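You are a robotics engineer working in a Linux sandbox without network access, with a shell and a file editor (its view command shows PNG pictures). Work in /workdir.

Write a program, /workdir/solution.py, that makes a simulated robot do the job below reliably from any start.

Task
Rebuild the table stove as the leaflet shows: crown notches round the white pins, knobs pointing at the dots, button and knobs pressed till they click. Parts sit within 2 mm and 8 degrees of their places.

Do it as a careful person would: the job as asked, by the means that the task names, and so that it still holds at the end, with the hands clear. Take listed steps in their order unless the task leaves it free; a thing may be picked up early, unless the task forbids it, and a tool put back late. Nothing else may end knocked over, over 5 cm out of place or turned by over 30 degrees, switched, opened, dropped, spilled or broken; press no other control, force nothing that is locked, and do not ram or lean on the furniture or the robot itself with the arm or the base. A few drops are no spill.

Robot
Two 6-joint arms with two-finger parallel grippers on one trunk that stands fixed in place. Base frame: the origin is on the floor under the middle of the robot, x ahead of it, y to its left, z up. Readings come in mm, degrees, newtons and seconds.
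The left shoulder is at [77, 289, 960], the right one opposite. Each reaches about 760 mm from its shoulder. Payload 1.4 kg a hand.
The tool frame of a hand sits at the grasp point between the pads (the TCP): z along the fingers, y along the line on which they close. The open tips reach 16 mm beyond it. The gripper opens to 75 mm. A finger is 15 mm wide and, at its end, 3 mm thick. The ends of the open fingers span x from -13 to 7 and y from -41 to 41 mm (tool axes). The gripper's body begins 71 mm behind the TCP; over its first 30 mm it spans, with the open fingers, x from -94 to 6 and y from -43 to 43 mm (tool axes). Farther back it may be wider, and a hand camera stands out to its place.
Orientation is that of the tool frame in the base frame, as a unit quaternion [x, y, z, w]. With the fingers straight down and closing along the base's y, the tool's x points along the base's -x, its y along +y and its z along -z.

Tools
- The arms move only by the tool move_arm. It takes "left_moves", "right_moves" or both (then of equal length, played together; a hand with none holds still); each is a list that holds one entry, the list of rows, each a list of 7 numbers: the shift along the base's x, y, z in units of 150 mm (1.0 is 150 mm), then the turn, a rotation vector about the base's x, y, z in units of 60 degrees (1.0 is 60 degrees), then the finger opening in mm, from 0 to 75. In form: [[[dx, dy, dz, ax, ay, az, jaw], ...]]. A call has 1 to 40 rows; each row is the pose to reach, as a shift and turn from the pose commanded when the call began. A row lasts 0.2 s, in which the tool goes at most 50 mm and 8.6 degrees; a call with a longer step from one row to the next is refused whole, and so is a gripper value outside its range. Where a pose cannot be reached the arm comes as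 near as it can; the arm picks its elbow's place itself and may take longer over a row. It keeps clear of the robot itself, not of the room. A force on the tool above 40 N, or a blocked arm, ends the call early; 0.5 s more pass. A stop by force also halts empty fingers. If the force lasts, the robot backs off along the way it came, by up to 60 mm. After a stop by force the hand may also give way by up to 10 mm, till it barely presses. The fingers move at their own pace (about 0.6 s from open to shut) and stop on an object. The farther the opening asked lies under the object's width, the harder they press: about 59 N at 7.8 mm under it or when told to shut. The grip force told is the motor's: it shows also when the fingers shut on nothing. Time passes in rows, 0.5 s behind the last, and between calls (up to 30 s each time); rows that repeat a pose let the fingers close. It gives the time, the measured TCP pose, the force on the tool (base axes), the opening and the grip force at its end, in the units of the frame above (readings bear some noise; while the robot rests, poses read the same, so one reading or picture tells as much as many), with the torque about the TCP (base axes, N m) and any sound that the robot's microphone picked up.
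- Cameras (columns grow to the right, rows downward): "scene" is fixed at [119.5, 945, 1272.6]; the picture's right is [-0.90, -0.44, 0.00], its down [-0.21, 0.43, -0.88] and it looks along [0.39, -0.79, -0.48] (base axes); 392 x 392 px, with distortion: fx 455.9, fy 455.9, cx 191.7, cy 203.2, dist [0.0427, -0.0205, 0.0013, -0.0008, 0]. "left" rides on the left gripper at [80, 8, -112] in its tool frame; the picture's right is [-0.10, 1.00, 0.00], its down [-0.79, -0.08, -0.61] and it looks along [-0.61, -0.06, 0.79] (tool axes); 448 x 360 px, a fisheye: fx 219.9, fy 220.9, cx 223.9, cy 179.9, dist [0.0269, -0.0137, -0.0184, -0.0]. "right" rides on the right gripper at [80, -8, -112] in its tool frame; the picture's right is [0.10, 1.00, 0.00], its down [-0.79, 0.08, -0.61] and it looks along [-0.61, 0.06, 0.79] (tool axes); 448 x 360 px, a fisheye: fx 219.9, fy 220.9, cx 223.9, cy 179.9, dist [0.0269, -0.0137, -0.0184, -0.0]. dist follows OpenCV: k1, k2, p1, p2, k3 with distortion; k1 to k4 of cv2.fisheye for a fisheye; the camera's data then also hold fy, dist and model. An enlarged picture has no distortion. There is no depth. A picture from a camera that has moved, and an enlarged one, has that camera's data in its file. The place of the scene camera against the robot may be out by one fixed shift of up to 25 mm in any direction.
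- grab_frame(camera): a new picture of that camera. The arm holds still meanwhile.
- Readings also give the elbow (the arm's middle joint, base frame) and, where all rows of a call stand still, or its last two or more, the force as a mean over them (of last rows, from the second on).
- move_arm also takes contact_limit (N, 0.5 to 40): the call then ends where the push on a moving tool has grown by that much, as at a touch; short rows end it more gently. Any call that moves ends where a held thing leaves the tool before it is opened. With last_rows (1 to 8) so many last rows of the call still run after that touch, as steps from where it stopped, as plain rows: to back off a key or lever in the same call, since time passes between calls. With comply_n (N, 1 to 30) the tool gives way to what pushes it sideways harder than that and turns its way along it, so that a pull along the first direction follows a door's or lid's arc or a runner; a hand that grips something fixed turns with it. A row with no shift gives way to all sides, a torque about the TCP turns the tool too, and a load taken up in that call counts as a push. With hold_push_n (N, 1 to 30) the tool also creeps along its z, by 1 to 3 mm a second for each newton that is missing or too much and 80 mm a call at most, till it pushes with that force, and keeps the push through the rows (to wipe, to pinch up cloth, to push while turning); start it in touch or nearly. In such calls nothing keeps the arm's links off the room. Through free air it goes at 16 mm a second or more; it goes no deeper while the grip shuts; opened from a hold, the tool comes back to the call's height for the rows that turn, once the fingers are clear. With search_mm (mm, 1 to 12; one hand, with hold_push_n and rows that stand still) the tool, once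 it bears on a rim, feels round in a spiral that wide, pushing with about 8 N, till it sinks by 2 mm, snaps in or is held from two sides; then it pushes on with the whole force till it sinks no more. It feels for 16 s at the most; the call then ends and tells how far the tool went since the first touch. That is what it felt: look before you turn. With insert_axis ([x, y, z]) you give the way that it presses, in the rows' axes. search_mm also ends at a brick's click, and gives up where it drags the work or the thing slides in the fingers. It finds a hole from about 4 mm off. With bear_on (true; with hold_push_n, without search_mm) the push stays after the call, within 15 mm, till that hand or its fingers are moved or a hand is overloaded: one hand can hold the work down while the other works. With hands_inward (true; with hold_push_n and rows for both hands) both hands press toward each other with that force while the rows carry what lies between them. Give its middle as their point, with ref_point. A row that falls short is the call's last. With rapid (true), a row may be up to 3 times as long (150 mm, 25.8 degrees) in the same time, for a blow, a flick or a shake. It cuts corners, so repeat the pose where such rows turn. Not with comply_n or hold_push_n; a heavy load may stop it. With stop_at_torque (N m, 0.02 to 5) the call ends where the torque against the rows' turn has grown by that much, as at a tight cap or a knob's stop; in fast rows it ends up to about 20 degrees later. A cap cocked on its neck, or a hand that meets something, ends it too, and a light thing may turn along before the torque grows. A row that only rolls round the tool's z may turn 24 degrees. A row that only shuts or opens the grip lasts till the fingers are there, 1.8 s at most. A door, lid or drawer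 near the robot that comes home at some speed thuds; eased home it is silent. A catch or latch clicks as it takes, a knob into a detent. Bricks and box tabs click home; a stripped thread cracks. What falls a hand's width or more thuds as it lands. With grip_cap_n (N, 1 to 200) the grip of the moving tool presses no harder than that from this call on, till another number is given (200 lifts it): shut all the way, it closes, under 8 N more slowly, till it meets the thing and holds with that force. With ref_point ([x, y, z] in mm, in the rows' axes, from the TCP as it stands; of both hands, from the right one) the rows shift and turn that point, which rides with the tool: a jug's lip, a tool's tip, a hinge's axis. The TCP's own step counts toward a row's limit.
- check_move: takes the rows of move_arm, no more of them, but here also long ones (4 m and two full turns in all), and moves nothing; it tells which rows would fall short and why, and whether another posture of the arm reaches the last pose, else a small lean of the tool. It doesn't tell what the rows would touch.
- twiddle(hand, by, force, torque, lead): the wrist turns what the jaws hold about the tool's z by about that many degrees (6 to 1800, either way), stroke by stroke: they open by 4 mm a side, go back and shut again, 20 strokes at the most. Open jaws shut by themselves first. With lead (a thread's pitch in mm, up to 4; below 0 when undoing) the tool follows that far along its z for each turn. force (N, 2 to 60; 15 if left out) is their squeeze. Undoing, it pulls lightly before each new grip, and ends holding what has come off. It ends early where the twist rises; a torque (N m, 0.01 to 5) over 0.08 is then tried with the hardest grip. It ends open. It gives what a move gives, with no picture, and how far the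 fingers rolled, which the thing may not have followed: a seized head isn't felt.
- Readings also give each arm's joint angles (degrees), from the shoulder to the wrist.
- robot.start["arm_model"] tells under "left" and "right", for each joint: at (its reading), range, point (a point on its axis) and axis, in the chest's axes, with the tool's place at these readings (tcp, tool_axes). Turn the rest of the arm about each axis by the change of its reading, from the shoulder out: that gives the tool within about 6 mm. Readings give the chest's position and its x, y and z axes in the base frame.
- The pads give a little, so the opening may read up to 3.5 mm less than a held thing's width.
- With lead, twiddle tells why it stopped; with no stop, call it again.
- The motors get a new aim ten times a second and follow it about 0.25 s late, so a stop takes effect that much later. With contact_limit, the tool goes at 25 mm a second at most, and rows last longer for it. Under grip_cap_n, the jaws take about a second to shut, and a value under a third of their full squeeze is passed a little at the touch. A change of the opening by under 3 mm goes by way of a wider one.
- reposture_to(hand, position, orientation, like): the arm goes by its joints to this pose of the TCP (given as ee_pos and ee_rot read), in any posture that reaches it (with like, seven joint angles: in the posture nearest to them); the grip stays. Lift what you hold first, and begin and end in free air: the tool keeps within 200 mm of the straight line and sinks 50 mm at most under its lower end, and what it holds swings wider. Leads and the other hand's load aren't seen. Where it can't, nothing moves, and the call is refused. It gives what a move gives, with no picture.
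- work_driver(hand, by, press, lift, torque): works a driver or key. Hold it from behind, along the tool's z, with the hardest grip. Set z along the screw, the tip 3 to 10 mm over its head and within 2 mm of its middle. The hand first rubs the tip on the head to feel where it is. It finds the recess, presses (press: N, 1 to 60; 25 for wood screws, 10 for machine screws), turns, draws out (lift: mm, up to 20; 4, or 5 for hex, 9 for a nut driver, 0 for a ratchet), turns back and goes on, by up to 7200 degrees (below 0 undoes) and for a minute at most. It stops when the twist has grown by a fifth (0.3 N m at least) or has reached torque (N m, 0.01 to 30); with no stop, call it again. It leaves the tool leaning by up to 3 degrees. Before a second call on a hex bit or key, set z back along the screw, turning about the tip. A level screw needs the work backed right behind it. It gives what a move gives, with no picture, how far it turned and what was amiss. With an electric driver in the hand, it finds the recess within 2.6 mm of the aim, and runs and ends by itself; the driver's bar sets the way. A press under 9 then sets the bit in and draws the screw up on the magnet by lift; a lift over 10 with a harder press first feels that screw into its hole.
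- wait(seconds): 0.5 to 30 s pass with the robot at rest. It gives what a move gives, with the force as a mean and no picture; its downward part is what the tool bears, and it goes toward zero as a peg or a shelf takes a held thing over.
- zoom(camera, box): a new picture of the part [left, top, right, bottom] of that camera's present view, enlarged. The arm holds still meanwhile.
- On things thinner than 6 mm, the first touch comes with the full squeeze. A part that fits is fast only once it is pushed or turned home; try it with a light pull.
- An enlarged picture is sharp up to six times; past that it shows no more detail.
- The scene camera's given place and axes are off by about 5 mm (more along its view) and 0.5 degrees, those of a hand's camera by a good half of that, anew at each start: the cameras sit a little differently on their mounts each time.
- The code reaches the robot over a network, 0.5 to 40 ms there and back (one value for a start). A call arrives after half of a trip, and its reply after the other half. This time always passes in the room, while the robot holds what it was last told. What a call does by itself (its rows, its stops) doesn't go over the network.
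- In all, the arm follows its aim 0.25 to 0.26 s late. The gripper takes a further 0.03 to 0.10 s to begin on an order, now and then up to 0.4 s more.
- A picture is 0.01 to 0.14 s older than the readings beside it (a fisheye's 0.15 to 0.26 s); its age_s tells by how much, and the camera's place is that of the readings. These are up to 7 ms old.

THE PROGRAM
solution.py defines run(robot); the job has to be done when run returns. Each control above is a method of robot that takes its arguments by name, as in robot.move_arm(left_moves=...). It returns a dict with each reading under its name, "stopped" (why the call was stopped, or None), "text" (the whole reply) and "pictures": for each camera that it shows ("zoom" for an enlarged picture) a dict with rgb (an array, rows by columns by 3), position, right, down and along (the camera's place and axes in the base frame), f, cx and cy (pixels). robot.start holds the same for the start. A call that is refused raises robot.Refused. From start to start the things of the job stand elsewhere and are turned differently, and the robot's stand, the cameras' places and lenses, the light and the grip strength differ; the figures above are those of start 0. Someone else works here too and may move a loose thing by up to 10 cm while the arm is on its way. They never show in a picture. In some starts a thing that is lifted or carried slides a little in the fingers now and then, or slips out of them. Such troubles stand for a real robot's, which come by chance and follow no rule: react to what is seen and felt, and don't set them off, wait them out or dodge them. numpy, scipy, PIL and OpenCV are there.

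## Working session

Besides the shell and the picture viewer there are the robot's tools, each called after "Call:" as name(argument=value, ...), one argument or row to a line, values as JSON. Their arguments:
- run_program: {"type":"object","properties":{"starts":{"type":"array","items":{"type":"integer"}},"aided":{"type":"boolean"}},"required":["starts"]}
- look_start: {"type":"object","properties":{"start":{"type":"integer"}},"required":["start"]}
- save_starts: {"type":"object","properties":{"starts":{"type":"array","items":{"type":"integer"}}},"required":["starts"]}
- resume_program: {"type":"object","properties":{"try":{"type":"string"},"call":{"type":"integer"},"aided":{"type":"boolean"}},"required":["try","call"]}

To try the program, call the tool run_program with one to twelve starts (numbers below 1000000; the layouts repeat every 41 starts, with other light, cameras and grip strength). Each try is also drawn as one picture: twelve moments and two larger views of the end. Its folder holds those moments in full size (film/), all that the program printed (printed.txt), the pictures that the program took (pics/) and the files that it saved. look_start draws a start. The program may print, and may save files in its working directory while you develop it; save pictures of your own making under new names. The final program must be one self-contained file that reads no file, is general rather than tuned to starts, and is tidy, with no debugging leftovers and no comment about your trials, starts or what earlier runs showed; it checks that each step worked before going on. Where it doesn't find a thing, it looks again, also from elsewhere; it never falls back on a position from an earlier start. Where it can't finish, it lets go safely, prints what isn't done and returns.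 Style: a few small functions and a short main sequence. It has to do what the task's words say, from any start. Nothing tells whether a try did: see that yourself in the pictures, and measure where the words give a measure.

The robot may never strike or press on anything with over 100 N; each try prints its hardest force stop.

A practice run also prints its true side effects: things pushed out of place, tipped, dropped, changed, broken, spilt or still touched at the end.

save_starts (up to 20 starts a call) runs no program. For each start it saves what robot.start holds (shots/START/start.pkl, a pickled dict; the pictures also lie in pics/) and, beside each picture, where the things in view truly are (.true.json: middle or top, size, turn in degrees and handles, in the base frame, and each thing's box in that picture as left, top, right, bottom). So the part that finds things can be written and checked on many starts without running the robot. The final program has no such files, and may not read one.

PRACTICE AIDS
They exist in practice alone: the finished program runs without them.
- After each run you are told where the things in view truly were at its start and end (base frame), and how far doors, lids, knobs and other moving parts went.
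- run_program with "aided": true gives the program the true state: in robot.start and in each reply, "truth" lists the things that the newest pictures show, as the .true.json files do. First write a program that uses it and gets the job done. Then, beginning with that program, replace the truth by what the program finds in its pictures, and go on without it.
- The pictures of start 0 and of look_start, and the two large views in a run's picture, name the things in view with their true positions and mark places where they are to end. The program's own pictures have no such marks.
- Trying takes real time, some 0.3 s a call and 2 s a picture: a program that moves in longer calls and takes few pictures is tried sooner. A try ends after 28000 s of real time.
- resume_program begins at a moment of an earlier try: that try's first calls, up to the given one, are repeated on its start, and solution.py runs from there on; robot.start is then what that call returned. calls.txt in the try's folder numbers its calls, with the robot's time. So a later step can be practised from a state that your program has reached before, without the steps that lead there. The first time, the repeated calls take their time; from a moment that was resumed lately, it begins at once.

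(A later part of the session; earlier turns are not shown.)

```bash
cd /workdir; cat src/s7_cal.py src/s8_bench.py
```

```text
# ---------------------------------------------------------------- finding the stove and calibrating the arms

STOVE_SHAPES = {side: stove_shape(side) for side in (1, -1)}
STOVE_FIELD, STOVE_BOX, STOVE_MIDDLE = block(-135, 70, -160, 160, 0), block(-148, 92, -180, 180, 0), (-17, 0, 0)
GAS_INLET = block(92, 114, -152, -115, -20)
RANDOM = np.random.default_rng(0)


def lookouts(arm, terrain, count):
    """Postures with the hand high above the table and clear of all, and the tool's pose in each."""
    joints = RANDOM.uniform([-75, -25, 40, 35, -40, -100], [75, 70, 140, 120, 40, 100], (count, 6))
    joints[:, 3] += 90 - joints[:, 1] - joints[:, 2]
    joints = joints[abs(joints[:, 3]) < 82]
    tools = arm.tool_at(joints)
    points = apply(tools, hand_points(75)[::3])
    free = ((points[..., 2] > 905) & (terrain.depth(points, 16) < -35) & (points[..., 1] * np.sign(arm.foot[1]) > -260)
            & (abs(points[..., 1]) < 680) & (points[..., 0] + 0.7 * np.maximum(points[..., 2] - 960, 0) > 215)).all(1)
    joints, tools = joints[free], tools[free]
    free = arm.leeway(tools) > (5 if arm.flaws.any() else 25)
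    return joints[free], tools[free]


def view_costs(arm, tools, target, distance):
    """How poorly the camera shows a target: it should be at this distance, seen steeply and clear of the fingers."""
    cameras = tools @ arm.lens
    away = cameras[:, :3, 3] - target
    x, y, z = -np.einsum("nij,ni->jn", cameras[:, :3, :3], away)
    steep = angle(np.hypot(away[:, 0], away[:, 1]), away[:, 2])
    return (angle(x, z) / 14) ** 2 + ((angle(y, z) + 22) / 5) ** 2 + (norm(away, axis=1) / distance - 1) ** 2 * 30 + (steep / 25) ** 2


def dark_spots(view):
    """Pixels of the dark spots that are about as large as the stove's sockets."""
    grey = view.rgb.astype(np.float32).mean(2)
    around = cv2.morphologyEx(cv2.blur(grey, (3, 3)), cv2.MORPH_CLOSE, np.ones((41, 41)))
    _, _, stats, centres = cv2.connectedComponentsWithStats((grey < 0.42 * around).astype(np.uint8))
    areas = stats[:, 4] / np.square([view.scale(point) for point in view.onto(centres, STOVE_TOP)])
    return centres[(areas > 60) & (areas < 420) & (stats[:, 4] > 0.4 * stats[:, 2] * stats[:, 3]) & view.shows(centres)]


def socket_matches(view):
    """The likeliest ways to pair sockets with dark spots, as (sockets, pixels), the camera's tilt being in doubt."""
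    spots, model, true_pose, found = dark_spots(view), SOCKETS[:, :2] @ [1, 1j], view.pose, {}
    for tilt in [(a, b, 0, 0, 0, 0) for a in (0, -8, 8) for b in (0, -8, 8)] if len(spots) > 4 else []:
        view.pose = true_pose @ from_twist(np.array(tilt, float))
        places = view.onto(spots, STOVE_TOP + 4)[:, :2] @ [1, 1j]
        for i, j in ((0, 4), (2, 6), (0, 3), (4, 7), (1, 5)):
            factors = (model[j] - model[i]) / (places - places[:, None] + 1e-9)
            for first, second in np.argwhere(abs(np.log(abs(factors))) < 0.25):
                misses = abs(model[i] + (places - places[first]) * factors[first, second] - model[:, None])
                pairs = tuple(np.where(misses.min(1) < 10, misses.argmin(1), -1))
                key = min(pairs, pairs[::-1])
                found[key] = max(found.get(key, 0), np.maximum(1 - misses.min(1) / 20, 0).sum())
    view.pose = true_pose
    best = [np.array(pairs) for pairs in sorted(found, key=found.get, reverse=True)[:3]]
    return [(SOCKETS[pairs >= 0], spots[pairs[pairs >= 0]]) for pairs in best if (pairs >= 0).sum() > 4]


def find_stove(view, large_sides=(1, -1)):
    """The stove's fit in a picture and the side of its large burner, or None."""
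    lens = np.array([[view.focal, 0, view.centre[0]], [0, view.focal, view.centre[1]], [0, 0, 1]])
    found = []
    for sockets, pixels in socket_matches(view):
        _, spin, place = cv2.solvePnP(sockets, pixels, lens, None, flags=cv2.SOLVEPNP_SQPNP)
        pose = view.pose @ pose_of(Rotation.from_rotvec(spin.ravel()), place.ravel())
        if lean(pose) < 20:
            found += [(refine(view, STOVE_SHAPES[side], pose @ turn("z", half), (4, 3, 2, 2), (5,) * 3 + (20,) * 3), side)
                      for half in (0, 180) for side in large_sides]
    best = max(found, key=lambda candidate: candidate[0].score, default=None)
    return best if best and best[0].score > 0.3 and best[0].seen > 0.5 else None


def calibrate(sightings, stove):
    """Sets the arms' flaws so that all sightings agree, and returns the stove's pose.

    sightings: for each arm a list of (joint readings, the stove's pose in the camera's frame, weights).
    """
    spread = np.r_[1.5, [3.0] * 5, 0.4, 0.4, 1.5, 1.5, [0.35] * 3, [2.5] * 3, 30, 8, 8]
    ahead = np.array([0, 10, 90, 80, 0, 0.0])

    def stove_pose(x):
        return shift(x[0], x[1], STOVE_TOP + x[2]) @ turn("z", x[3])

    def misfit(x):
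        errors = [x[2:3]]
        for (arm, seen), flaws in zip(sightings.items(), x[4:].reshape(-1, 19)):
            arm.flaws = flaws
            errors += [flaws / spread, (arm.tool_at(ahead) - forward(arm.foot, ahead))[:3, 3] / 6]
            if seen:
                joints, poses, weights = map(np.array, zip(*seen))
                twists = to_twist(inv(arm.tool_at(joints) @ arm.lens @ poses) @ stove_pose(x))
                errors.append(np.einsum("nij,nj->ni", weights, twists).ravel())
        return np.concatenate(errors)

    start = np.r_[stove[:2, 3], 0, heading(stove), np.concatenate([arm.flaws for arm in sightings])]
    solution = least_squares(misfit, start, loss="soft_l1", f_scale=2.0, ftol=1e-4, x_scale="jac").x
    misfit(solution)
    return stove_pose(solution)


def sighting(arm, view, fit):
    doubt = inv(fit.certainty) + np.diag(np.square([0.15] * 3 + [0.5] * 3))
    return arm.joints, inv(view.pose) @ fit.pose, np.linalg.cholesky(inv(doubt)).T


def white_of(view, stove):
    """The colour of the stove's white top in a picture."""
    tones = view.tones[(view.silhouette([apply(stove, STOVE_FIELD)]) & view.clear) > 0]
    return np.median(tones / (tones.mean(1, keepdims=True) + 1e-6), 0)


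def study_stove(arms):
    """Looks at the stove from many postures of each arm. Returns its pose and its large burner's side, or None."""
    sightings, stove, sides = {arm: [] for arm in arms}, None, (1, -1)
    terrain = Terrain(surroundings(380, 200, 150), 860)
    park(arms[1], terrain)
    for arm in arms:
        visited = []
        for attempt in range(14):
            guess = shift(480 + 80 * sin(140 * attempt), 170 - 80 * sin(230 * attempt), STOVE_TOP)
            field = apply(guess, block(-230, 230, -270, 270, 0)) if stove is None else apply(stove, STOVE_FIELD)
            joints, tools = lookouts(arm, terrain, 30000)
            costs = view_costs(arm, tools, field.mean(0), 340 if stove is None else 260)
            for posture in visited:
                costs += 14 * np.exp(-np.square((joints - posture) / [30, 30, 45, 45, 40, 80]).sum(1))
            visited.append(joints[costs.argmin()])
            arm.travel(tools[costs.argmin()], terrain)
            margin = 1.1 if len(sightings[arm]) > 1 else 1.35
            view = arm.look(field.mean(0) + margin * (field - field.mean(0)))
            found = find_stove(view, sides)
            if found:
                sightings[arm].append(sighting(arm, view, found[0]))
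                arm.white = arm.white + (white_of(view, found[0].pose) - arm.white) / len(sightings[arm])
                stove, sides = calibrate(sightings, found[0].pose if stove is None else stove), found[1:]
            if len(sightings[arm]) == 7:
                break
        else:
            return None
        terrain = Terrain(surroundings(*apply(stove, STOVE_MIDDLE)[:2]), 860)
        park(arm, terrain)
    return stove, sides[0]


def park(arm, terrain):
    arm.travel(arm.tool_at(np.array([30 if arm.side == "left" else -10, -35, 115, 60, 0, 0.0])), terrain)




# ---------------------------------------------------------------- what stands where

@dataclass(eq=False)
class Seat:
    kind: Kind
    pose: np.ndarray    # in the stove's frame
    depth: float        # how far the part sinks from its first touch


@dataclass(eq=False)
class Part:
    kind: Kind
    pose: np.ndarray
    seat: Seat = None


class Bench:
    """All that is known of the table. Only one arm works at a time; the other is parked."""

    def __init__(self, arms, stove, large_side):
        self.arms, self.stove, self.large_side = arms, stove, large_side
        self.home = apply(stove, STOVE_MIDDLE)
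        self.boards, self.pegs, self.parts, self.mishaps = [], [], [], []
        self.working, self.lost_at, self.stove_doubted = None, None, False
        self.lookouts = {arm: lookouts(arm, self.terrain(), 20000) for arm in arms}

    def seats(self):
        """The seats in the leaflet's order; within a step the farthest comes first."""
        burners = self.large_side * BURNER_Y, -self.large_side * BURNER_Y
        steps = [[Seat(kind, shift(0, y, height), depth) for kind, y in zip(kinds, burners)]
                 for kinds, height, depth in ((CROWNS, 1.85, 12), (RINGS, 23, 4.5), (CAPS, 28.6, 5.5), ([SUPPORT] * 2, 0.2, 5))]
        steps.append([Seat(kind, shift(STEM_X, y, 1), 10) for kind, y in ((BUTTON, 0), (KNOB, BURNER_Y), (KNOB, -BURNER_Y))])
        return [seat for step in steps for seat in sorted(step, key=lambda seat: -(self.stove @ seat.pose)[0, 3])]

    def loose(self, kind):
        return [part for part in self.parts if part.kind is kind and not part.seat]

    def forget(self, part):
        self.parts.remove(part)
        self.lost_at = apply(part.pose, part.kind.shape.middle)

    def missing(self):
        return [kind for kind in KINDS if sum(part.kind is kind for part in self.parts) < kind.count]

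    def built(self):
        """Shape and pose, in the stove's frame, of the stove and of all that is fitted to it."""
        return [(STOVE_SHAPES[self.large_side], np.eye(4))] + [(part.kind.shape, part.seat.pose) for part in self.parts if part.seat]

    def ground(self):
        """The heights of the flat tops on which a part can lie."""
        return Terrain(self.boards + [apply(self.stove, STOVE_BOX)]).heights

    def terrain(self, without=None, floor=TABLE):
        things = [(shape, self.stove @ pose) for shape, pose in self.built()]
        things += [(part.kind.shape, part.pose) for part in self.parts if not part.seat and part is not without]
        hulls = [apply(pose, hull) for shape, pose in things for hull in shape.hulls]
        room = surroundings(*self.home[:2], parts=[(*part.pose[:2, 3], part.kind.shape.radius) for part in self.parts if not part.seat])
        return Terrain(hulls + self.pegs + room + [apply(self.stove, GAS_INLET)], np.maximum(self.ground(), floor))

    def use(self, arm):
        if self.working not in (None, arm):
            park(self.working, self.terrain(floor=830))
        self.working = arm


# ---------------------------------------------------------------- finding the parts

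def sight(arm, tools, spots, terrain):
    """For each tool pose, which of the spots its camera shows well: near, steeply, past the fingers and unhidden."""
    cameras = tools @ arm.lens
    x, y, z = np.moveaxis(apply(inv(cameras), spots), -1, 0)
    i, j = np.nonzero((abs(x) < 0.66 * z) & (y < -0.15 * z) & (y > -0.85 * z))
    eyes = cameras[i, :3, 3]
    good = (norm(eyes - spots[j], axis=1) < np.minimum(430, (eyes - spots[j])[:, 2] / 0.7)) & unhidden(spots[j], eyes, terrain)
    shown = np.zeros(x.shape, np.float32)
    shown[i[good], j[good]] = 1
    return shown


def unhidden(spots, eye, terrain):
    return np.all([terrain.depth(spots + part * (eye - spots), 2) < 0 for part in (0, 0.05, 0.1, 0.17, 0.27, 0.4, 0.6)], 0)


def flatten(view, places, terrain):
    """The picture's colours at the cells of the map, and which cells it shows."""
    pixels = view.project(places).astype(np.float32)
    shown = cv2.remap(view.clear, pixels, None, cv2.INTER_NEAREST) > 0
    shown[shown] = unhidden(places[shown] + [0, 0, 1], view.eye, terrain)
    return cv2.remap(view.colours, pixels, None, cv2.INTER_LINEAR, borderMode=cv2.BORDER_REPLICATE), shown


def cell_offsets(count):
    """The cells round a middle one, in mm, as complex numbers."""
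    return 2 * (np.arange(-count, count + 1)[:, None] + 1j * np.arange(-count, count + 1))


def likeness(kinds, colours, shown):
    """For each kind, how much there is round each cell of a circle of edges and of a patch of its colour."""
    dx, dy = (cv2.Sobel(colours, -1, *order) / (8 * np.sqrt(colours + 8)) for order in ((0, 1), (1, 0)))
    edges = np.square(dx + 1j * dy).sum(2) * shown
    edges /= abs(edges) + 0.25
    layers = []
    for kind in kinds:
        radius = 64 if kind is SUPPORT else kind.width / 2
        z = cell_offsets(int(0.6 * radius) + 8)
        ring = np.exp(2j * np.angle(z) - 0.5 * ((abs(z) - radius) / min(1 + 0.08 * radius, 3.5)) ** 2)
        rounds = (cv2.filter2D(edges.real, -1, ring.real) + cv2.filter2D(edges.imag, -1, ring.imag)) / abs(ring).sum()
        inside, around = abs(abs(z) - radius) < 5 if kind is SUPPORT else abs(z) < radius, abs(abs(z) - 1.2 * radius - 10) < 4
        patch = cv2.filter2D(tint(colours, kind.colour) * shown, -1, inside / inside.sum() - around / around.sum())
        layers.append(rounds * (1 if kind in CROWNS else np.clip(0.3 + 4 * patch, 0.3, 1)) + patch)
    return np.array(layers, np.float32)


def scan(bench, area):
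    """Photographs an area of the map from above, with postures that vary from call to call."""
    terrain, places = bench.terrain(), Terrain.places(bench.ground() + 12)
    beside_stove = area & (terrain.widened[16] > places[..., 2] + 30) & (terrain.widened[16] < STOVE_TOP + 1)
    spots = np.vstack([places[::step, ::step][cells[::step, ::step]] for step, cells in ((15, area), (6, beside_stove))])
    spots, views = spots[terrain.depth(spots, 6) < 0], []
    for arm in sorted(bench.arms, key=lambda arm: arm is not bench.working):
        chosen = RANDOM.permutation(len(bench.lookouts[arm][0]))[:4000]
        joints, tools = (array[chosen] for array in bench.lookouts[arm])
        shown = sight(arm, tools, spots, terrain)
        wanted = np.where((spots[:, 1] * arm.foot[1] > 0) | (arm is not bench.working and bool(views)), 1, 0.1)
        while (shown @ wanted).max() >= min(4, 0.1 * len(spots) + 1):
            best = (shown @ wanted * (1 - abs(joints - arm.joints).max(1) / 600)).argmax()
            bench.use(arm)
            arm.travel(tools[best], bench.terrain(floor=830))
            views.append(arm.look(np.vstack([spots[shown[best] > 0] + corner for corner in block(-30, 30, -30, 30, 0)])))
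            left = shown[best] == 0
            spots, shown, wanted = spots[left], shown[:, left], wanted[left]
    return views


def find_boards(bench, views):
    """Puts the two wooden boards, with the pegs of the wider one, on the map."""
    wood, nearness = np.zeros((2,) + Terrain.SIZE, np.float32)
    terrain, places, z = bench.terrain(), Terrain.places(BOARD), cell_offsets(100)
    for view in views:
        colours, shown = flatten(view, places, terrain)
        near = shown * (view.eye[2] - BOARD) / norm(places - view.eye, axis=2) ** 2
        redness = np.clip(25 * (colours[..., 0] - colours[..., 1]) / (colours[..., 0] + colours[..., 1] + 10), -1, 1)
        wood, nearness = np.where(near > nearness, redness, wood), np.maximum(near, nearness)
    for x, y, pegs in ((145, 110, ((76, 19), (-76, 14))), (160, 85, ())):
        matches = []
        for yaw in range(-14, 15):
            turned = z * np.exp(-1j * np.radians(yaw))
            outside = np.maximum(abs(turned.real) - x, abs(turned.imag) - y)
            match = cv2.filter2D(wood, -1, np.clip(-outside / 2, -1, 1) * (abs(outside) < 24), borderType=cv2.BORDER_CONSTANT)
            matches.append((match.max(), shift(*places.reshape(-1, 3)[match.argmax()]) @ turn("z", yaw)))
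        pose = max(matches, key=lambda match: match[0])[1]
        bench.boards.append(apply(pose, block(-x, x, -y, y, 0)))
        bench.pegs += [apply(pose, circle(0, offset, 7.5, radius)) for offset, radius in pegs]
        cv2.fillConvexPoly(wood, Terrain.cells(bench.boards[-1])[:, ::-1].copy(), 0)


def laid(kind, poses):
    """The poses, shifted so that the part's middle is over the origin and its lowest point at no height."""
    x, y, _ = np.moveaxis(apply(poses, kind.shape.middle), -1, 0)
    return shift(-x, -y, -apply(poses, kind.shape.points)[..., 2].min(-1)) @ poses


def attitudes(kind, rest):
    """The ways in which a part may lie at about this lean."""
    tilts = [(0, 1), (8, 6)] if kind is SUPPORT else [(0, 36)] if rest == 90 else [(0, 1), (11, 6), (21, 11), (31, 15)]
    return laid(kind, np.array([turn("z", way) @ turn("y", rest + tilt) @ turn("z", spin - way) for tilt, count in tilts
                                for way in np.arange(count) * 360 / count
                                for spin in np.arange(0, 90 if kind is SUPPORT else 1, 7.5)]))


def best_fit(view, kind, poses, play):
    """The best fit of a part that lies within play of one of these poses. In doubt it is taken to lie level."""
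    def merit(fit):
        return fit.score - 0.1 * (abs(level(fit.pose)[1]) > 5)

    ranked, fits = search(view, kind.shape, poses, play), []
    for pose in [pose for pose in ranked[8:] if abs(level(pose)[1]) < 4][:1] + ranked[:8]:
        fits.append(close_in(view, kind.shape, pose, (6, 6, kind.spin_leeway, 6, 6, 4)))
        if merit(fits[-1]) > 0.78:
            break
    best = max(fits, key=merit)
    return max(best, close_in(view, kind.shape, best.pose, (6, 6, kind.spin_leeway, 6, 6, 4)), key=merit)


def levelled(view, kind, fit):
    """The fit of a part at rest, made level as far as the picture allows if it is nearly so."""
    off, middle = level(fit.pose)[1], apply(fit.pose, kind.shape.middle)
    if abs(off) > 9:
        return fit
    upright = from_twist(np.r_[off * unit(np.cross(fit.pose[:3, 2], [0, 0, 1])), middle]) @ shift(*-middle) @ fit.pose
    return refine(view, kind.shape, fit.pose, (3, 2, 2, 2), (1, 1, kind.spin_leeway, 5, 5, 5), upright)


def headed(view, kind, fit, least):
    """The fit, turned to where the picture shows the part's notch or pointer, if it shows that clearly enough."""
    pose, clarity = spun(view, kind.shape, fit.pose) if kind.turns == 1 and lean(fit.pose) < 120 else (None, -1)
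    return refine(view, kind.shape, pose, (4, 3, 2, 2), (1, 1, 5, 5, 5, 5)) if clarity >= least else fit


def hulls_of(kind, pose):
    """Convex pieces of a part, without the open ring of a pan support."""
    return [apply(pose, hull) for hull in kind.shape.hulls[:-1 if kind is SUPPORT else None]]


def coloured(view, kind, pose):
    """Whether the picture has the part's colour at this pose."""
    colours = view.colours[(view.silhouette(hulls_of(kind, pose)) & view.clear) > 0]
    return kind is SUPPORT or tint(colours, kind.colour).sum() > 0.25 * len(colours)


def hide_by_stove(bench, view, point):
    """Leaves out of a picture what the stove may hide of things that lie below its top."""
    if point[2] < STOVE_TOP - 20:
        view.cover([apply(bench.stove, STOVE_BOX)])


def identify(bench, view, spot, kinds):
    """The new part, of one of these kinds, that a picture shows near a spot or on what stands there; or None."""
    top, found = min(bench.terrain().widened[6][tuple(Terrain.cells(spot))], spot[2] + 45), []
    hide_by_stove(bench, view, spot)
    for kind, height in product(kinds, [spot[2], top][:1 + (top > spot[2] + 15)]):
        for rest in kind.rests:
            fit = best_fit(view, kind, shift(*spot[:2], height) @ attitudes(kind, rest), 26)
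            fit = headed(view, kind, levelled(view, kind, fit), 0)
            middle, lowest = apply(fit.pose, kind.shape.middle), apply(fit.pose, kind.shape.points)[:, 2].min()
            new = all(norm(apply(part.pose, part.kind.shape.middle) - middle) > 17 for part in bench.parts if alike(part.kind, kind))
            if fit.score > 0.45 and fit.seen > 0.55 and spot[2] - 16 < lowest < top + 16 and new and coloured(view, kind, fit.pose):
                found.append(((fit.score - 0.4) * fit.count ** 0.5, Part(kind, fit.pose)))
    return max(found, key=lambda entry: entry[0], default=(0, None))[1]


def alike(one, other):
    return one.colour == other.colour and (one is SUPPORT) == (other is SUPPORT)


def close_up(bench, spot, radius, avoid=()):
    """A picture of a spot from above, if possible not from near the eyes to avoid."""
    options, terrain = [], bench.terrain()
    for arm in bench.arms:
        joints, tools = bench.lookouts[arm]
        eyes = (tools @ arm.lens)[:, :3, 3]
        costs = view_costs(arm, tools, spot, 250) + abs(joints - arm.joints).max(1) / 30 + 3 * (arm is not bench.working)
        costs += 20 * ~unhidden(spot + [0, 0, 25], eyes, terrain) + sum(8 * np.exp(-(norm(eyes - eye, axis=1) / 100) ** 2) for eye in avoid)
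        options.append((costs.min(), arm, tools[costs.argmin()]))
    _, arm, tool = min(options, key=lambda option: option[0])
    bench.use(arm)
    arm.travel(tool, bench.terrain(floor=830))
    return arm.look(np.vstack([circle(*spot + [0, 0, z], radius) for z in (0, 0.5 * radius)]))


def inspect(bench, spot, kind):
    """Takes a close look at a spot on the ground for a missing part like this kind. Whether there is one."""
    view = close_up(bench, spot, 95 if kind is SUPPORT else 52)
    part = identify(bench, view, spot, [other for other in bench.missing() if alike(other, kind)])
    bench.parts += [part] if part else []
    return bool(part)


def gather(bench, views, area):
    """Inspects the likeliest things in these pictures, till no part is missing or too many looks were in vain."""
    ground, terrain, kinds, in_vain = bench.ground(), bench.terrain(), bench.missing(), 0
    places, merits = Terrain.places(ground), np.zeros((len(kinds),) + Terrain.SIZE, np.float32)
    for view in views:
        merits = np.maximum(merits, likeness(kinds, *flatten(view, places + [0, 0, 14], terrain)))
    merits *= area * np.where(terrain.heights > ground + 1, 0.6, 1)
    while merits.max() > 0.33 and in_vain < 7:
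        k, i, j = np.unravel_index(merits.argmax(), merits.shape)
        in_vain += not inspect(bench, places[i, j], kinds[k])
        merits[[alike(kind, kinds[k]) for kind in kinds]] *= norm(places[..., :2] - places[i, j, :2], axis=2) > 20
        merits[[kind not in bench.missing() for kind in kinds]] = 0
        merits[[kind is not SUPPORT for kind in kinds]] *= np.where(bench.terrain().widened[6] > terrain.widened[6], 0.3, 1)


def table_area(bench, middle=None):
    """The cells in which a part may lie: on the table and within reach, and near the middle if one is given."""
    places = Terrain.places(0)
    x, y, _ = np.moveaxis(places, -1, 0)
    area = (x > bench.home[0] - 260) & (y < 730) & (np.hypot(x - 60, abs(y) - 300) < 750)
    return area if middle is None else area & (np.hypot(x - middle[0], y - middle[1]) < 150)


def survey(bench):
    area = table_area(bench) & (bench.ground() < STOVE_TOP)
    views = scan(bench, area)
    find_boards(bench, views)
    gather(bench, views, area)
    if bench.missing():
        gather(bench, scan(bench, area), area)


def look_again(bench, kind):
    """Searches for a missing part: where it was lost, then round there, and then all over the table."""
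    middle, bench.lost_at = bench.lost_at, None
    if middle is not None:
        inspect(bench, np.r_[middle[:2], bench.ground()[tuple(Terrain.cells(middle))]], kind)
    for area in [table_area(bench, middle)] * (middle is not None) + [table_area(bench)] * 2:
        if kind in bench.missing():
            gather(bench, scan(bench, area), area)
```

```bash
cd /workdir; cat src/s9a_plan.py src/s9b_act.py
```

```text
# ---------------------------------------------------------------- choosing grips and stops

AZIMUTHS, TILTS = np.arange(5, 360, 10), np.arange(-180, 180, 5)
NEVER = 1000.0


@dataclass
class Leg:
    """One move of a part: to its "seat", to a "stop" where it can be gripped better, or to "turn" it over there."""
    cost: float
    way: str = None
    arm: Arm = None
    part: Part = None
    grip: np.ndarray = None     # the tool's pose in the part's frame
    goal: np.ndarray = None


def grips(kind):
    """Tool poses in a part's frame, by azimuth, offset and tilt.

    A pan support is held at a corner; any other part across its middle or, for more reach, a little short of that.
    """
    offsets = np.array([[60], [-60]]) if kind is SUPPORT else np.outer([0, -0.17, -0.34], kind.width * sin(TILTS))
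    waists = np.where(abs(TILTS) > 90, min(kind.waist, kind.shape.height - 7), kind.waist)
    return turn("z", AZIMUTHS[:, None, None]) @ shift(offsets, 0, waists) @ turn("y", 180 - TILTS) @ shift(-3, 0, -12)


def opening(kind):
    return kind.width + (16 if kind is SUPPORT else 10)


def hover(kind):
    return 80 if kind is SUPPORT else 55


def clearance_costs(bench, tools, gaps, terrain):
    """What poses of the hand cost: for coming near things, for leaning, for a blocked view, and for mishaps there."""
    tips = apply(tools, np.vstack([hand_points(gap)[:14] for gap in gaps]))
    rest = apply(tools, hand_points(max(gaps))[14:])
    costs = np.square(2 * np.clip(terrain.depth(tips, 2).max(-1) + 1.5, 0, None)) + 0.4 * np.clip(terrain.depth(tips, 6).max(-1), 0, 5)
    costs += np.square(np.clip(terrain.depth(rest, 6).max(-1) + 6, 0, None)) + 0.1 * np.clip(terrain.depth(rest, 16).max(-1) + 15, 0, 30)
    costs += np.square((180 - lean(tools)) / 35) + 2 * np.square(lean(tools @ turn("y", 148)) / 75) ** 2
    costs += 8 * ~unhidden(apply(tools, [10, 0, 3]), apply(tools, [80, 0, -112]), terrain)
    for tool in bench.mishaps:
        costs += 5 * np.exp(-np.square((tools - tool)[..., :3, :] / [0.5, 0.5, 0.5, 30]).sum((-1, -2)))
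    return np.where(costs < 40, costs, NEVER)


def reach_costs(arm, kind, tools):
    leeway = np.minimum(arm.leeway(tools), arm.leeway(raised(tools, hover(kind))))
    return np.where(leeway > 1.5, 6 * np.exp(-np.maximum(leeway, 0) / 5), NEVER)


def grip_costs(bench, kind, pose, terrain, offsets=3):
    """What the grips with the first few offsets cost on a part at this pose, by arm and by grip."""
    tools = pose @ grips(kind)[:, :offsets]
    downward, costs = lean(tools) > 102, np.full((2,) + tools.shape[:3], NEVER, np.float32)
    costs[:, downward] = (clearance_costs(bench, tools[downward], (kind.width, opening(kind)), terrain)
                          + [reach_costs(arm, kind, tools[downward]) for arm in bench.arms])
    return costs


def handicap(kind):
    """What a grip costs by itself."""
    return NEVER * (AZIMUTHS[:, None, None] % 90 != 45) if kind is SUPPORT else np.array([[0], [2], [7]])


def by_spin(costs):
    """Grip costs by arm, by a turn of the part about its axis in steps of 10 degrees, and by grip."""
    return np.stack([np.roll(costs, -steps, 1) for steps in range(36)], 1)


def free_spots(bench, kind, terrain):
    """Some places, well apart, where the ground is flat and clear for a part."""
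    ground, room = bench.ground(), disc(kind.shape.radius + 9)
    flat = cv2.dilate(terrain.heights, room) - cv2.erode(ground, room) < 1
    places = Terrain.places(ground)[::10, ::10][flat[::10, ::10]]
    places = places[(places[:, 0] > bench.boards[0][:, 0].min()) & (places[:, 0] < 620) & (places[:, 1] > -380) & (places[:, 1] < 560)]
    spots = []
    for place in sorted(places, key=lambda place: np.hypot(place[0] - 330, place[1])):
        if all(norm(place - spot) > 38 + 0.12 * abs(place[1]) for spot in spots):
            spots.append(place)
    return spots[:40]


def resting(bench, part):
    """A part's pose with the small error of its height taken out."""
    points = apply(part.pose, part.kind.shape.points)
    sunk = (bench.ground()[tuple(Terrain.cells(points).T)] - points[:, 2]).max()
    return raised(part.pose, sunk) if abs(sunk) < 8 and abs(level(part.pose)[1]) < 3 else part.pose


def stops(bench, kind, terrain):
    """Free spots, each with what the grips cost on a part that stands there."""
    return [(shift(*spot), grip_costs(bench, kind, shift(*spot), terrain, 1 + (kind is SUPPORT)))
            for spot in free_spots(bench, kind, terrain)]


def toppling(kind, rest):
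    """What it costs to let a part go so that it topples to this lean: by the tool's tilt, and by the grip's."""
    off = abs((TILTS[:, None] - TILTS - rest + 180) % 360 - 180) / (30 if 90 in kind.rests and kind not in RINGS else 65)
    return np.where(off <= 1, 8 * off ** 2, NEVER)


def turn_over(bench, part, start, places):
    """The first leg of the cheapest way to get a part upright, by setting it down in other attitudes."""
    kind, hands = part.kind, np.array([costs[:, :, 0] for _, costs in places])     # by spot, arm, azimuth and tilt
    rests = (0,) if kind in RINGS else kind.rests + (-90,) * (90 in kind.rests)
    falls = np.array([toppling(kind, rest) for rest in rests])
    later = np.full((len(rests), len(places), 1, 36, 1), NEVER)
    later[0] = hands.min((1, 2, 3), keepdims=True) / 2
    for _ in range(3):
        puts = hands + later
        onward = (puts.min((1, 3))[..., None] + falls[:, None]).min((0, 2))        # by arm and the grip's tilt
        for r, rest in enumerate(rests[1:], 1):
            picks = hands + np.roll(onward, rest // 5, 1)[:, None]
            later[r] = picks.min((1, 2, 3) if rest == 180 else (1, 3), keepdims=True) + 8
    totals = start + onward[:, None, None]
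    k, *grip = np.unravel_index(totals.argmin(), totals.shape)
    ends = puts[:, :, k] + falls[:, None, None, :, grip[2]]
    r, spot, azimuth, tilt = np.unravel_index(ends.argmin(), ends.shape)
    leaning = TILTS[tilt] - TILTS[grip[2]]
    ahead = kind.width / 2 * (1 - cos(leaning - rests[r])) * np.sign(sin(rests[r] - leaning))
    goal = turn("z", AZIMUTHS[azimuth]) @ shift(ahead, 0, 0) @ laid(kind, turn("y", -leaning) @ turn("z", -AZIMUTHS[grip[0]]))
    return Leg(totals.min() + 10, "turn", bench.arms[k], part, grips(kind)[tuple(grip)], places[spot][0] @ goal)


def plan(bench, part, seat):
    """The first leg of the cheapest way to bring a part to its seat."""
    kind, terrain = part.kind, bench.terrain(without=part)
    start = grip_costs(bench, kind, resting(bench, part), terrain) + handicap(kind)
    if lean(part.pose) > 50:
        return turn_over(bench, part, start, stops(bench, kind, terrain))

    def leg(way, goal, costs):
        totals = start[:, None] + costs
        k, steps, *grip = np.unravel_index(totals.argmin(), totals.shape)
        return Leg(totals.min(), way, bench.arms[k], part, grips(kind)[tuple(grip)], goal @ turn("z", 10 * steps))

    seated = by_spin(grip_costs(bench, kind, bench.stove @ seat.pose, terrain))
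    seated += NEVER * (np.arange(36) * kind.turns % 36 > 0)[:, None, None, None]
    last = seated.min(1, keepdims=True) + handicap(kind)
    legs = [leg("seat", bench.stove @ seat.pose, seated)]
    if legs[0].cost > start.min() + last.min() + 4:
        for pose, costs in stops(bench, kind, terrain):
            costs = by_spin(costs)
            legs.append(leg("stop", pose, costs + 3 + (costs + last).min((0, 2, 3, 4), keepdims=True)))
    return min(legs, key=lambda leg: leg.cost)


# ---------------------------------------------------------------- measuring from close by

class Mishap(Exception):
    """A step went wrong in a way that a new look and a new plan may mend."""


def outline(kind, pose, margin):
    """Points round a part, for aiming the camera."""
    return apply(pose, np.vstack([circle(0, 0, z, kind.shape.radius + margin) for z in (-margin / 2, kind.shape.height + margin / 2)]))


def matched(pose, like, turns=0):
    """The pose, turned about its axis by steps of a full turn / turns, or freely, to lie nearest to another."""
    step = 360 / turns if turns else 1e-6
    return pose @ turn("z", step * np.round(heading(inv(pose) @ like) / step))


def track(view, kind, pose, play, anyhow=False):
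    """Fits a part that should lie within play of a pose; with anyhow, it may lie there in another attitude."""
    fit = close_in(view, kind.shape, pose, (4, 4, kind.spin_leeway, 3, 3, 3))
    if fit.score < 0.72:
        tilts = from_twist(np.array([(a, b, 0, 0, 0, 0) for a in (0, -9, 9) for b in (0, -9, 9)], float))
        fit = max(fit, best_fit(view, kind, pose @ tilts, play), key=lambda fit: fit.score)
    if fit.score < 0.6 and anyhow:
        spot = np.r_[apply(pose, kind.shape.middle)[:2], apply(pose, kind.shape.points)[:, 2].min()]
        fit = max(fit, best_fit(view, kind, shift(*spot) @ attitudes(kind), play, 14), key=lambda fit: fit.score)
    fit.pose = matched(fit.pose, pose, kind.turns * (kind.turns > 1))
    return headed(view, kind, fit, 0.2)


def measure_loose(bench, arm, part, play=14):
    """Measures a part that lies before the hand. Raises Mishap, with the part forgotten, if it isn't there."""
    fit = track(arm.look(outline(part.kind, part.pose, play)), part.kind, part.pose, play, anyhow=True)
    if fit.score < 0.42:
        bench.forget(part)
        raise Mishap(f"the {part.kind.name} is not where it lay")
    part.pose = fit.pose


def holds(arm, kind):
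    return arm.jaw == 0 and max(0.5 * kind.shape.height * (kind is not SUPPORT), 1.2) < arm.gap < kind.width + 12


def measure_held(bench, arm, part, held):
    """A held part's pose in the tool frame. Raises Mishap, with the part forgotten, if it has left the fingers."""
    kind, part.pose = part.kind, arm.tool @ held
    if not holds(arm, kind):
        bench.forget(part)
        raise Mishap(f"the {kind.name} has left the fingers")
    view = arm.look(outline(kind, part.pose, 6))
    fit = track(view, kind, part.pose, 6)
    if fit.score < 0.5:
        pivot = arm.tool @ shift(3, 0, 12)
        swung = pivot @ turn("y", np.arange(-60, 61, 10)) @ inv(pivot) @ part.pose
        fit = max(fit, headed(view, kind, best_fit(view, kind, swung, 10), 0.2), key=lambda fit: fit.score)
    if fit.score < 0.3:
        raise Mishap(f"the {kind.name} can't be made out in the fingers")
    return inv(arm.tool) @ fit.pose


def cover(view, kind, pose):
    for hull in kind.shape.hulls[:-1 if kind is SUPPORT else None]:
        view.cover(apply(pose, hull))


def stove_seen(bench, view, seat):
    """The fit of the stove, with all that is on it, round a seat."""
    shape, fits = Assembly(bench.built(), seat.pose[:3, 3], 220), []
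    for play in (3, 6, 12):
        fits.append(close_in(view, shape, search(view, shape, bench.stove[None], play)[0], (0.7, 0.7, 1, 4, 4, 3), bench.stove))
        if fits[-1].score > 0.6:
            break
    return max(fits, key=lambda fit: fit.score)


def find_stove_again(bench):
    """Looks for the stove from above, in case it was pushed."""
    shape, eyes = Assembly(bench.built(), np.zeros(3), 300), []
    for _ in range(2):
        view = close_up(bench, bench.stove[:3, 3], 300, eyes)
        poses = search(view, shape, bench.stove @ turn("z", np.arange(-24, 25, 1.5)), 120)[:3]
        fit = max((close_in(view, shape, pose, (0.7, 0.7, 2, 5, 5, 3)) for pose in poses), key=lambda fit: fit.score)
        if fit.score > 0.4:
            bench.stove = shift(*fit.pose[:2, 3], STOVE_TOP) @ turn("z", heading(fit.pose))
            return
        eyes.append(view.eye)


def seated(bench, arm, part, seat):
    """Measures a part that was let go over its seat. Whether it sits there."""
    kind = part.kind
    fit = track(arm.look(outline(kind, part.pose, 12)), kind, part.pose, 8, anyhow=True)
    view = arm.look(apply(bench.stove @ seat.pose, circle(0, 0, 0, 110)))
    cover(view, kind, fit.pose)
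    goal = stove_seen(bench, view, seat).pose @ seat.pose
    part.pose = fit.pose
    error = to_twist(inv(goal) @ matched(fit.pose, goal, kind.turns))
    off, ray = apply(fit.pose, kind.shape.middle) - apply(goal, kind.shape.middle), unit(view.eye - goal[:3, 3])
    print("   seated?", kind.name, round(fit.score, 2), error, "across %.1f along %.1f" % (norm(np.cross(off, ray)), off @ ray))
    return fit.score > 0.3 and norm(error[:2]) < 5 and abs(error[2]) < 6 and norm(np.cross(off, ray)) < 2 and abs(off @ ray) < 4


# ---------------------------------------------------------------- picking up and setting down

def backed_off(tool, distance):
    """The tool's pose drawn back, as steeply as the plane between its fingers allows."""
    return shift(*distance * unit(np.array([0, 0, 1]) - tool[2, 1] * tool[:3, 1])) @ tool


def lower(arm, target):
    """Slides gently to the target, till it is there or something holds the hand up. Returns by how much it fell short."""
    for _ in range(4):
        height = arm.tool[2, 3]
        arm.slide(target, 4, contact_limit=16)
        if apart(arm.tool, target)[0] < 0.9 or height - arm.tool[2, 3] < 0.5 < arm.tool[2, 3] - target[2, 3] - 1:
            break
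    return arm.tool[2, 3] - target[2, 3]


def let_go(arm, kind):
    arm.set_jaw(max(opening(kind), arm.gap + 8), 2)
    arm.slide(backed_off(arm.tool, hover(kind)))


def approach(bench, leg, jaw):
    """Brings the hand over a part, and measures the part from there."""
    arm, part, planned = leg.arm, leg.part, leg.part.pose
    bench.use(arm)
    arm.jaw = jaw
    above = raised if leg.way == "drag" else backed_off
    if not arm.travel(above(part.pose @ leg.grip, hover(part.kind)), bench.terrain()):
        bench.mishaps.append(part.pose @ leg.grip)
        raise Mishap(f"the hand didn't get to the {part.kind.name}")
    measure_loose(bench, arm, part)
    distance, turned = apart(part.pose, planned)
    if distance > 9 or turned > 7:
        raise Mishap(f"the {part.kind.name} lies otherwise than planned")


def pick(bench, leg):
    """Grips and lifts a part. Returns its pose in the tool frame."""
    arm, part, kind = leg.arm, leg.part, leg.part.kind
    approach(bench, leg, opening(kind))
    arm.settle(backed_off(part.pose @ leg.grip, 24))
    if kind is not SUPPORT:
        measure_loose(bench, arm, part)
    target = part.pose @ leg.grip
    arm.settle(backed_off(target, 21))
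    if lower(arm, target) < 2.5:
        arm.set_jaw(0)
    if not holds(arm, kind):
        bench.mishaps.append(target)
        let_go(arm, kind)
        raise Mishap(f"the fingers missed the {kind.name}")
    held = inv(arm.tool) @ part.pose
    arm.slide(raised(arm.tool, hover(kind)))
    return held


def drag(bench, leg):
    """Slides a part along under the shut fingertips."""
    arm, part = leg.arm, leg.part
    move = shift(*(leg.goal - part.pose)[:2, 3], 0)
    approach(bench, leg, 0)
    touch = part.pose @ leg.grip
    arm.settle(raised(touch, 12))
    arm.slide(raised(touch, -7), 3)
    arm.slide(move @ arm.tool, 3)
    arm.slide(raised(arm.tool, hover(part.kind)))
    before, part.pose = part.pose, move @ part.pose
    measure_loose(bench, arm, part, 40)
    if apart(part.pose, before)[0] < 8:
        bench.mishaps.append(touch)
        raise Mishap(f"the {part.kind.name} didn't slide")


def carry(bench, leg, held, height):
    """Takes a held part to some height over its goal. Returns its pose in the tool frame, measured there."""
    arm, part = leg.arm, leg.part
    load = apply(held, part.kind.shape.points[::5])
    arrived = arm.travel(raised(leg.goal, height) @ inv(held), bench.terrain(without=part), load)
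    held = measure_held(bench, arm, part, held)
    if not arrived:
        raise Mishap(f"the hand didn't get there with the {part.kind.name}")
    return held


def set_down(bench, leg, held):
    """Sets a held part down at its goal."""
    arm, part = leg.arm, leg.part
    arm.settle(raised(leg.goal, 8) @ inv(held))
    arm.slide(raised(leg.goal, -4) @ inv(held), 3)
    part.pose = arm.tool @ held
    let_go(arm, part.kind)


def put_back(bench, leg, held, origin):
    """Sets a part that is still held down where it came from."""
    arm, part = leg.arm, leg.part
    arm.slide(raised(arm.tool, 30))
    arm.travel(raised(origin, 45) @ inv(held), bench.terrain(without=part), apply(held, part.kind.shape.points[::5]))
    with suppress(Mishap):
        held = measure_held(bench, arm, part, held)
    set_down(bench, replace(leg, goal=origin), held)


# ---------------------------------------------------------------- fitting parts to the stove

def aim(bench, leg, held, seat):
    """Brings a held part right over its seat. Returns its pose in the tool frame, and the tool's for the seated part."""
    arm, goal = leg.arm, inv(bench.stove) @ leg.goal
    for _ in range(4):
        view = arm.look(apply(bench.stove @ seat.pose, circle(0, 0, 0, 110)))
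        cover(view, seat.kind, arm.tool @ held)
        stove = stove_seen(bench, view, seat)
        if stove.score < 0.3:
            bench.stove_doubted = True
            raise Mishap("the stove is not where it stood")
        target = stove.pose @ goal @ inv(held)
        distance, turned = apart(arm.tool, raised(target, seat.depth + 4))
        if arm.leeway(target) < -1:
            raise Mishap(f"the {seat.kind.name} has turned too far in the fingers")
        arm.settle(raised(target, seat.depth + 4), 8, 0.5)
        if distance < 4 and turned < 2:
            break
        held = measure_held(bench, arm, leg.part, held)
    return held, target


def insert(arm, target, seat):
    """Lowers a part into its seat; where it catches on the rim, tries all round. Whether it went in."""
    for x, y, _ in np.vstack([np.zeros(3), circle(0, 0, 0, 1.7)[::3], circle(0, 0, 0, 3.2)[1::2]]):
        if x or y:
            arm.settle(shift(x, y, seat.depth + 2) @ target, 4, 0.6)
        arm.slide(shift(x, y, seat.depth - 9) @ target, 2.5)
        if arm.tool[2, 3] - target[2, 3] < seat.depth - 3.5:
            return True
    return False


def press(arm, target, seat):
    """Pushes a part home, a knob or the button till it snaps in. Whether that worked."""
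    start, snaps = arm.aim, seat.kind in (KNOB, BUTTON)
    way = arm.tool[2, 3] - target[2, 3]
    for beyond in (4, 9, 16, 24):
        arm.play(raised(start, -np.linspace(0, way + beyond, 6)[1:] if beyond == 4 else -way - np.full(2, beyond)))
        home = "snap" in arm.sounds or "click" in arm.sounds if snaps else arm.tool[2, 3] - target[2, 3] < 1.5
        if home or beyond > 4 and not snaps:
            break
    arm.play(raised(arm.aim, np.full(2, beyond - 2)))
    return home


def fit_part(bench, leg, held, seat):
    """Sets a held part into its seat and checks it there."""
    arm, part = leg.arm, leg.part
    for _ in range(2):
        held, target = aim(bench, leg, held, seat)
        arm.sounds = ""
        if insert(arm, target, seat) and press(arm, target, seat):
            break
        arm.slide(raised(target, seat.depth + 25))
        held = measure_held(bench, arm, part, held)
    else:
        raise Mishap(f"the {part.kind.name} doesn't go in")
    part.pose = arm.tool @ held
    let_go(arm, part.kind)
    if not seated(bench, arm, part, seat):
        raise Mishap(f"the {part.kind.name} doesn't sit right")
    part.seat = seat


def move(bench, leg, seat):
    """Carries out a leg. After a mishap the hand is empty."""
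    if leg.way == "drag":
        return drag(bench, leg)
    held, origin = pick(bench, leg), leg.part.pose
    try:
        if leg.way == "seat":
            fit_part(bench, leg, carry(bench, leg, held, seat.depth + 25), seat)
        else:
            set_down(bench, leg, carry(bench, leg, held, 45))
    except Mishap:
        if holds(leg.arm, seat.kind):
            bench.mishaps.append(leg.goal @ leg.grip)
            put_back(bench, leg, held, origin)
        raise


def fill(bench, seat):
    """Brings a part to this seat, by as many legs and new tries as it takes. Whether that worked."""
    for _ in range(14):
        if bench.stove_doubted:
            bench.stove_doubted = find_stove_again(bench)
        if not bench.loose(seat.kind):
            look_again(bench, bench.lost_at)
        if not bench.loose(seat.kind):
            return False
        leg = min((plan(bench, part, seat) for part in bench.loose(seat.kind)), key=lambda leg: leg.cost)
        if leg.cost >= NEVER:
            bench.forget(bench.loose(seat.kind)[0])
            continue
        try:
            move(bench, leg, seat)
        except Mishap as mishap:
            print("Trying again:", mishap)
        if leg.part.seat:
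            return True
    return False


def run(robot):
    arms = [Arm(robot, "left"), Arm(robot, "right")]
    stove = study_stove(arms)
    if not stove:
        return print("Not done: the stove was not found.")
    bench = Bench(arms, *stove)
    survey(bench)
    build(bench)


def build(bench):
    for seat in bench.seats():
        if not fill(bench, seat):
            print(f"Not done: the {seat.kind.name} and what follows it.")
            break
    bench.use(None)
```

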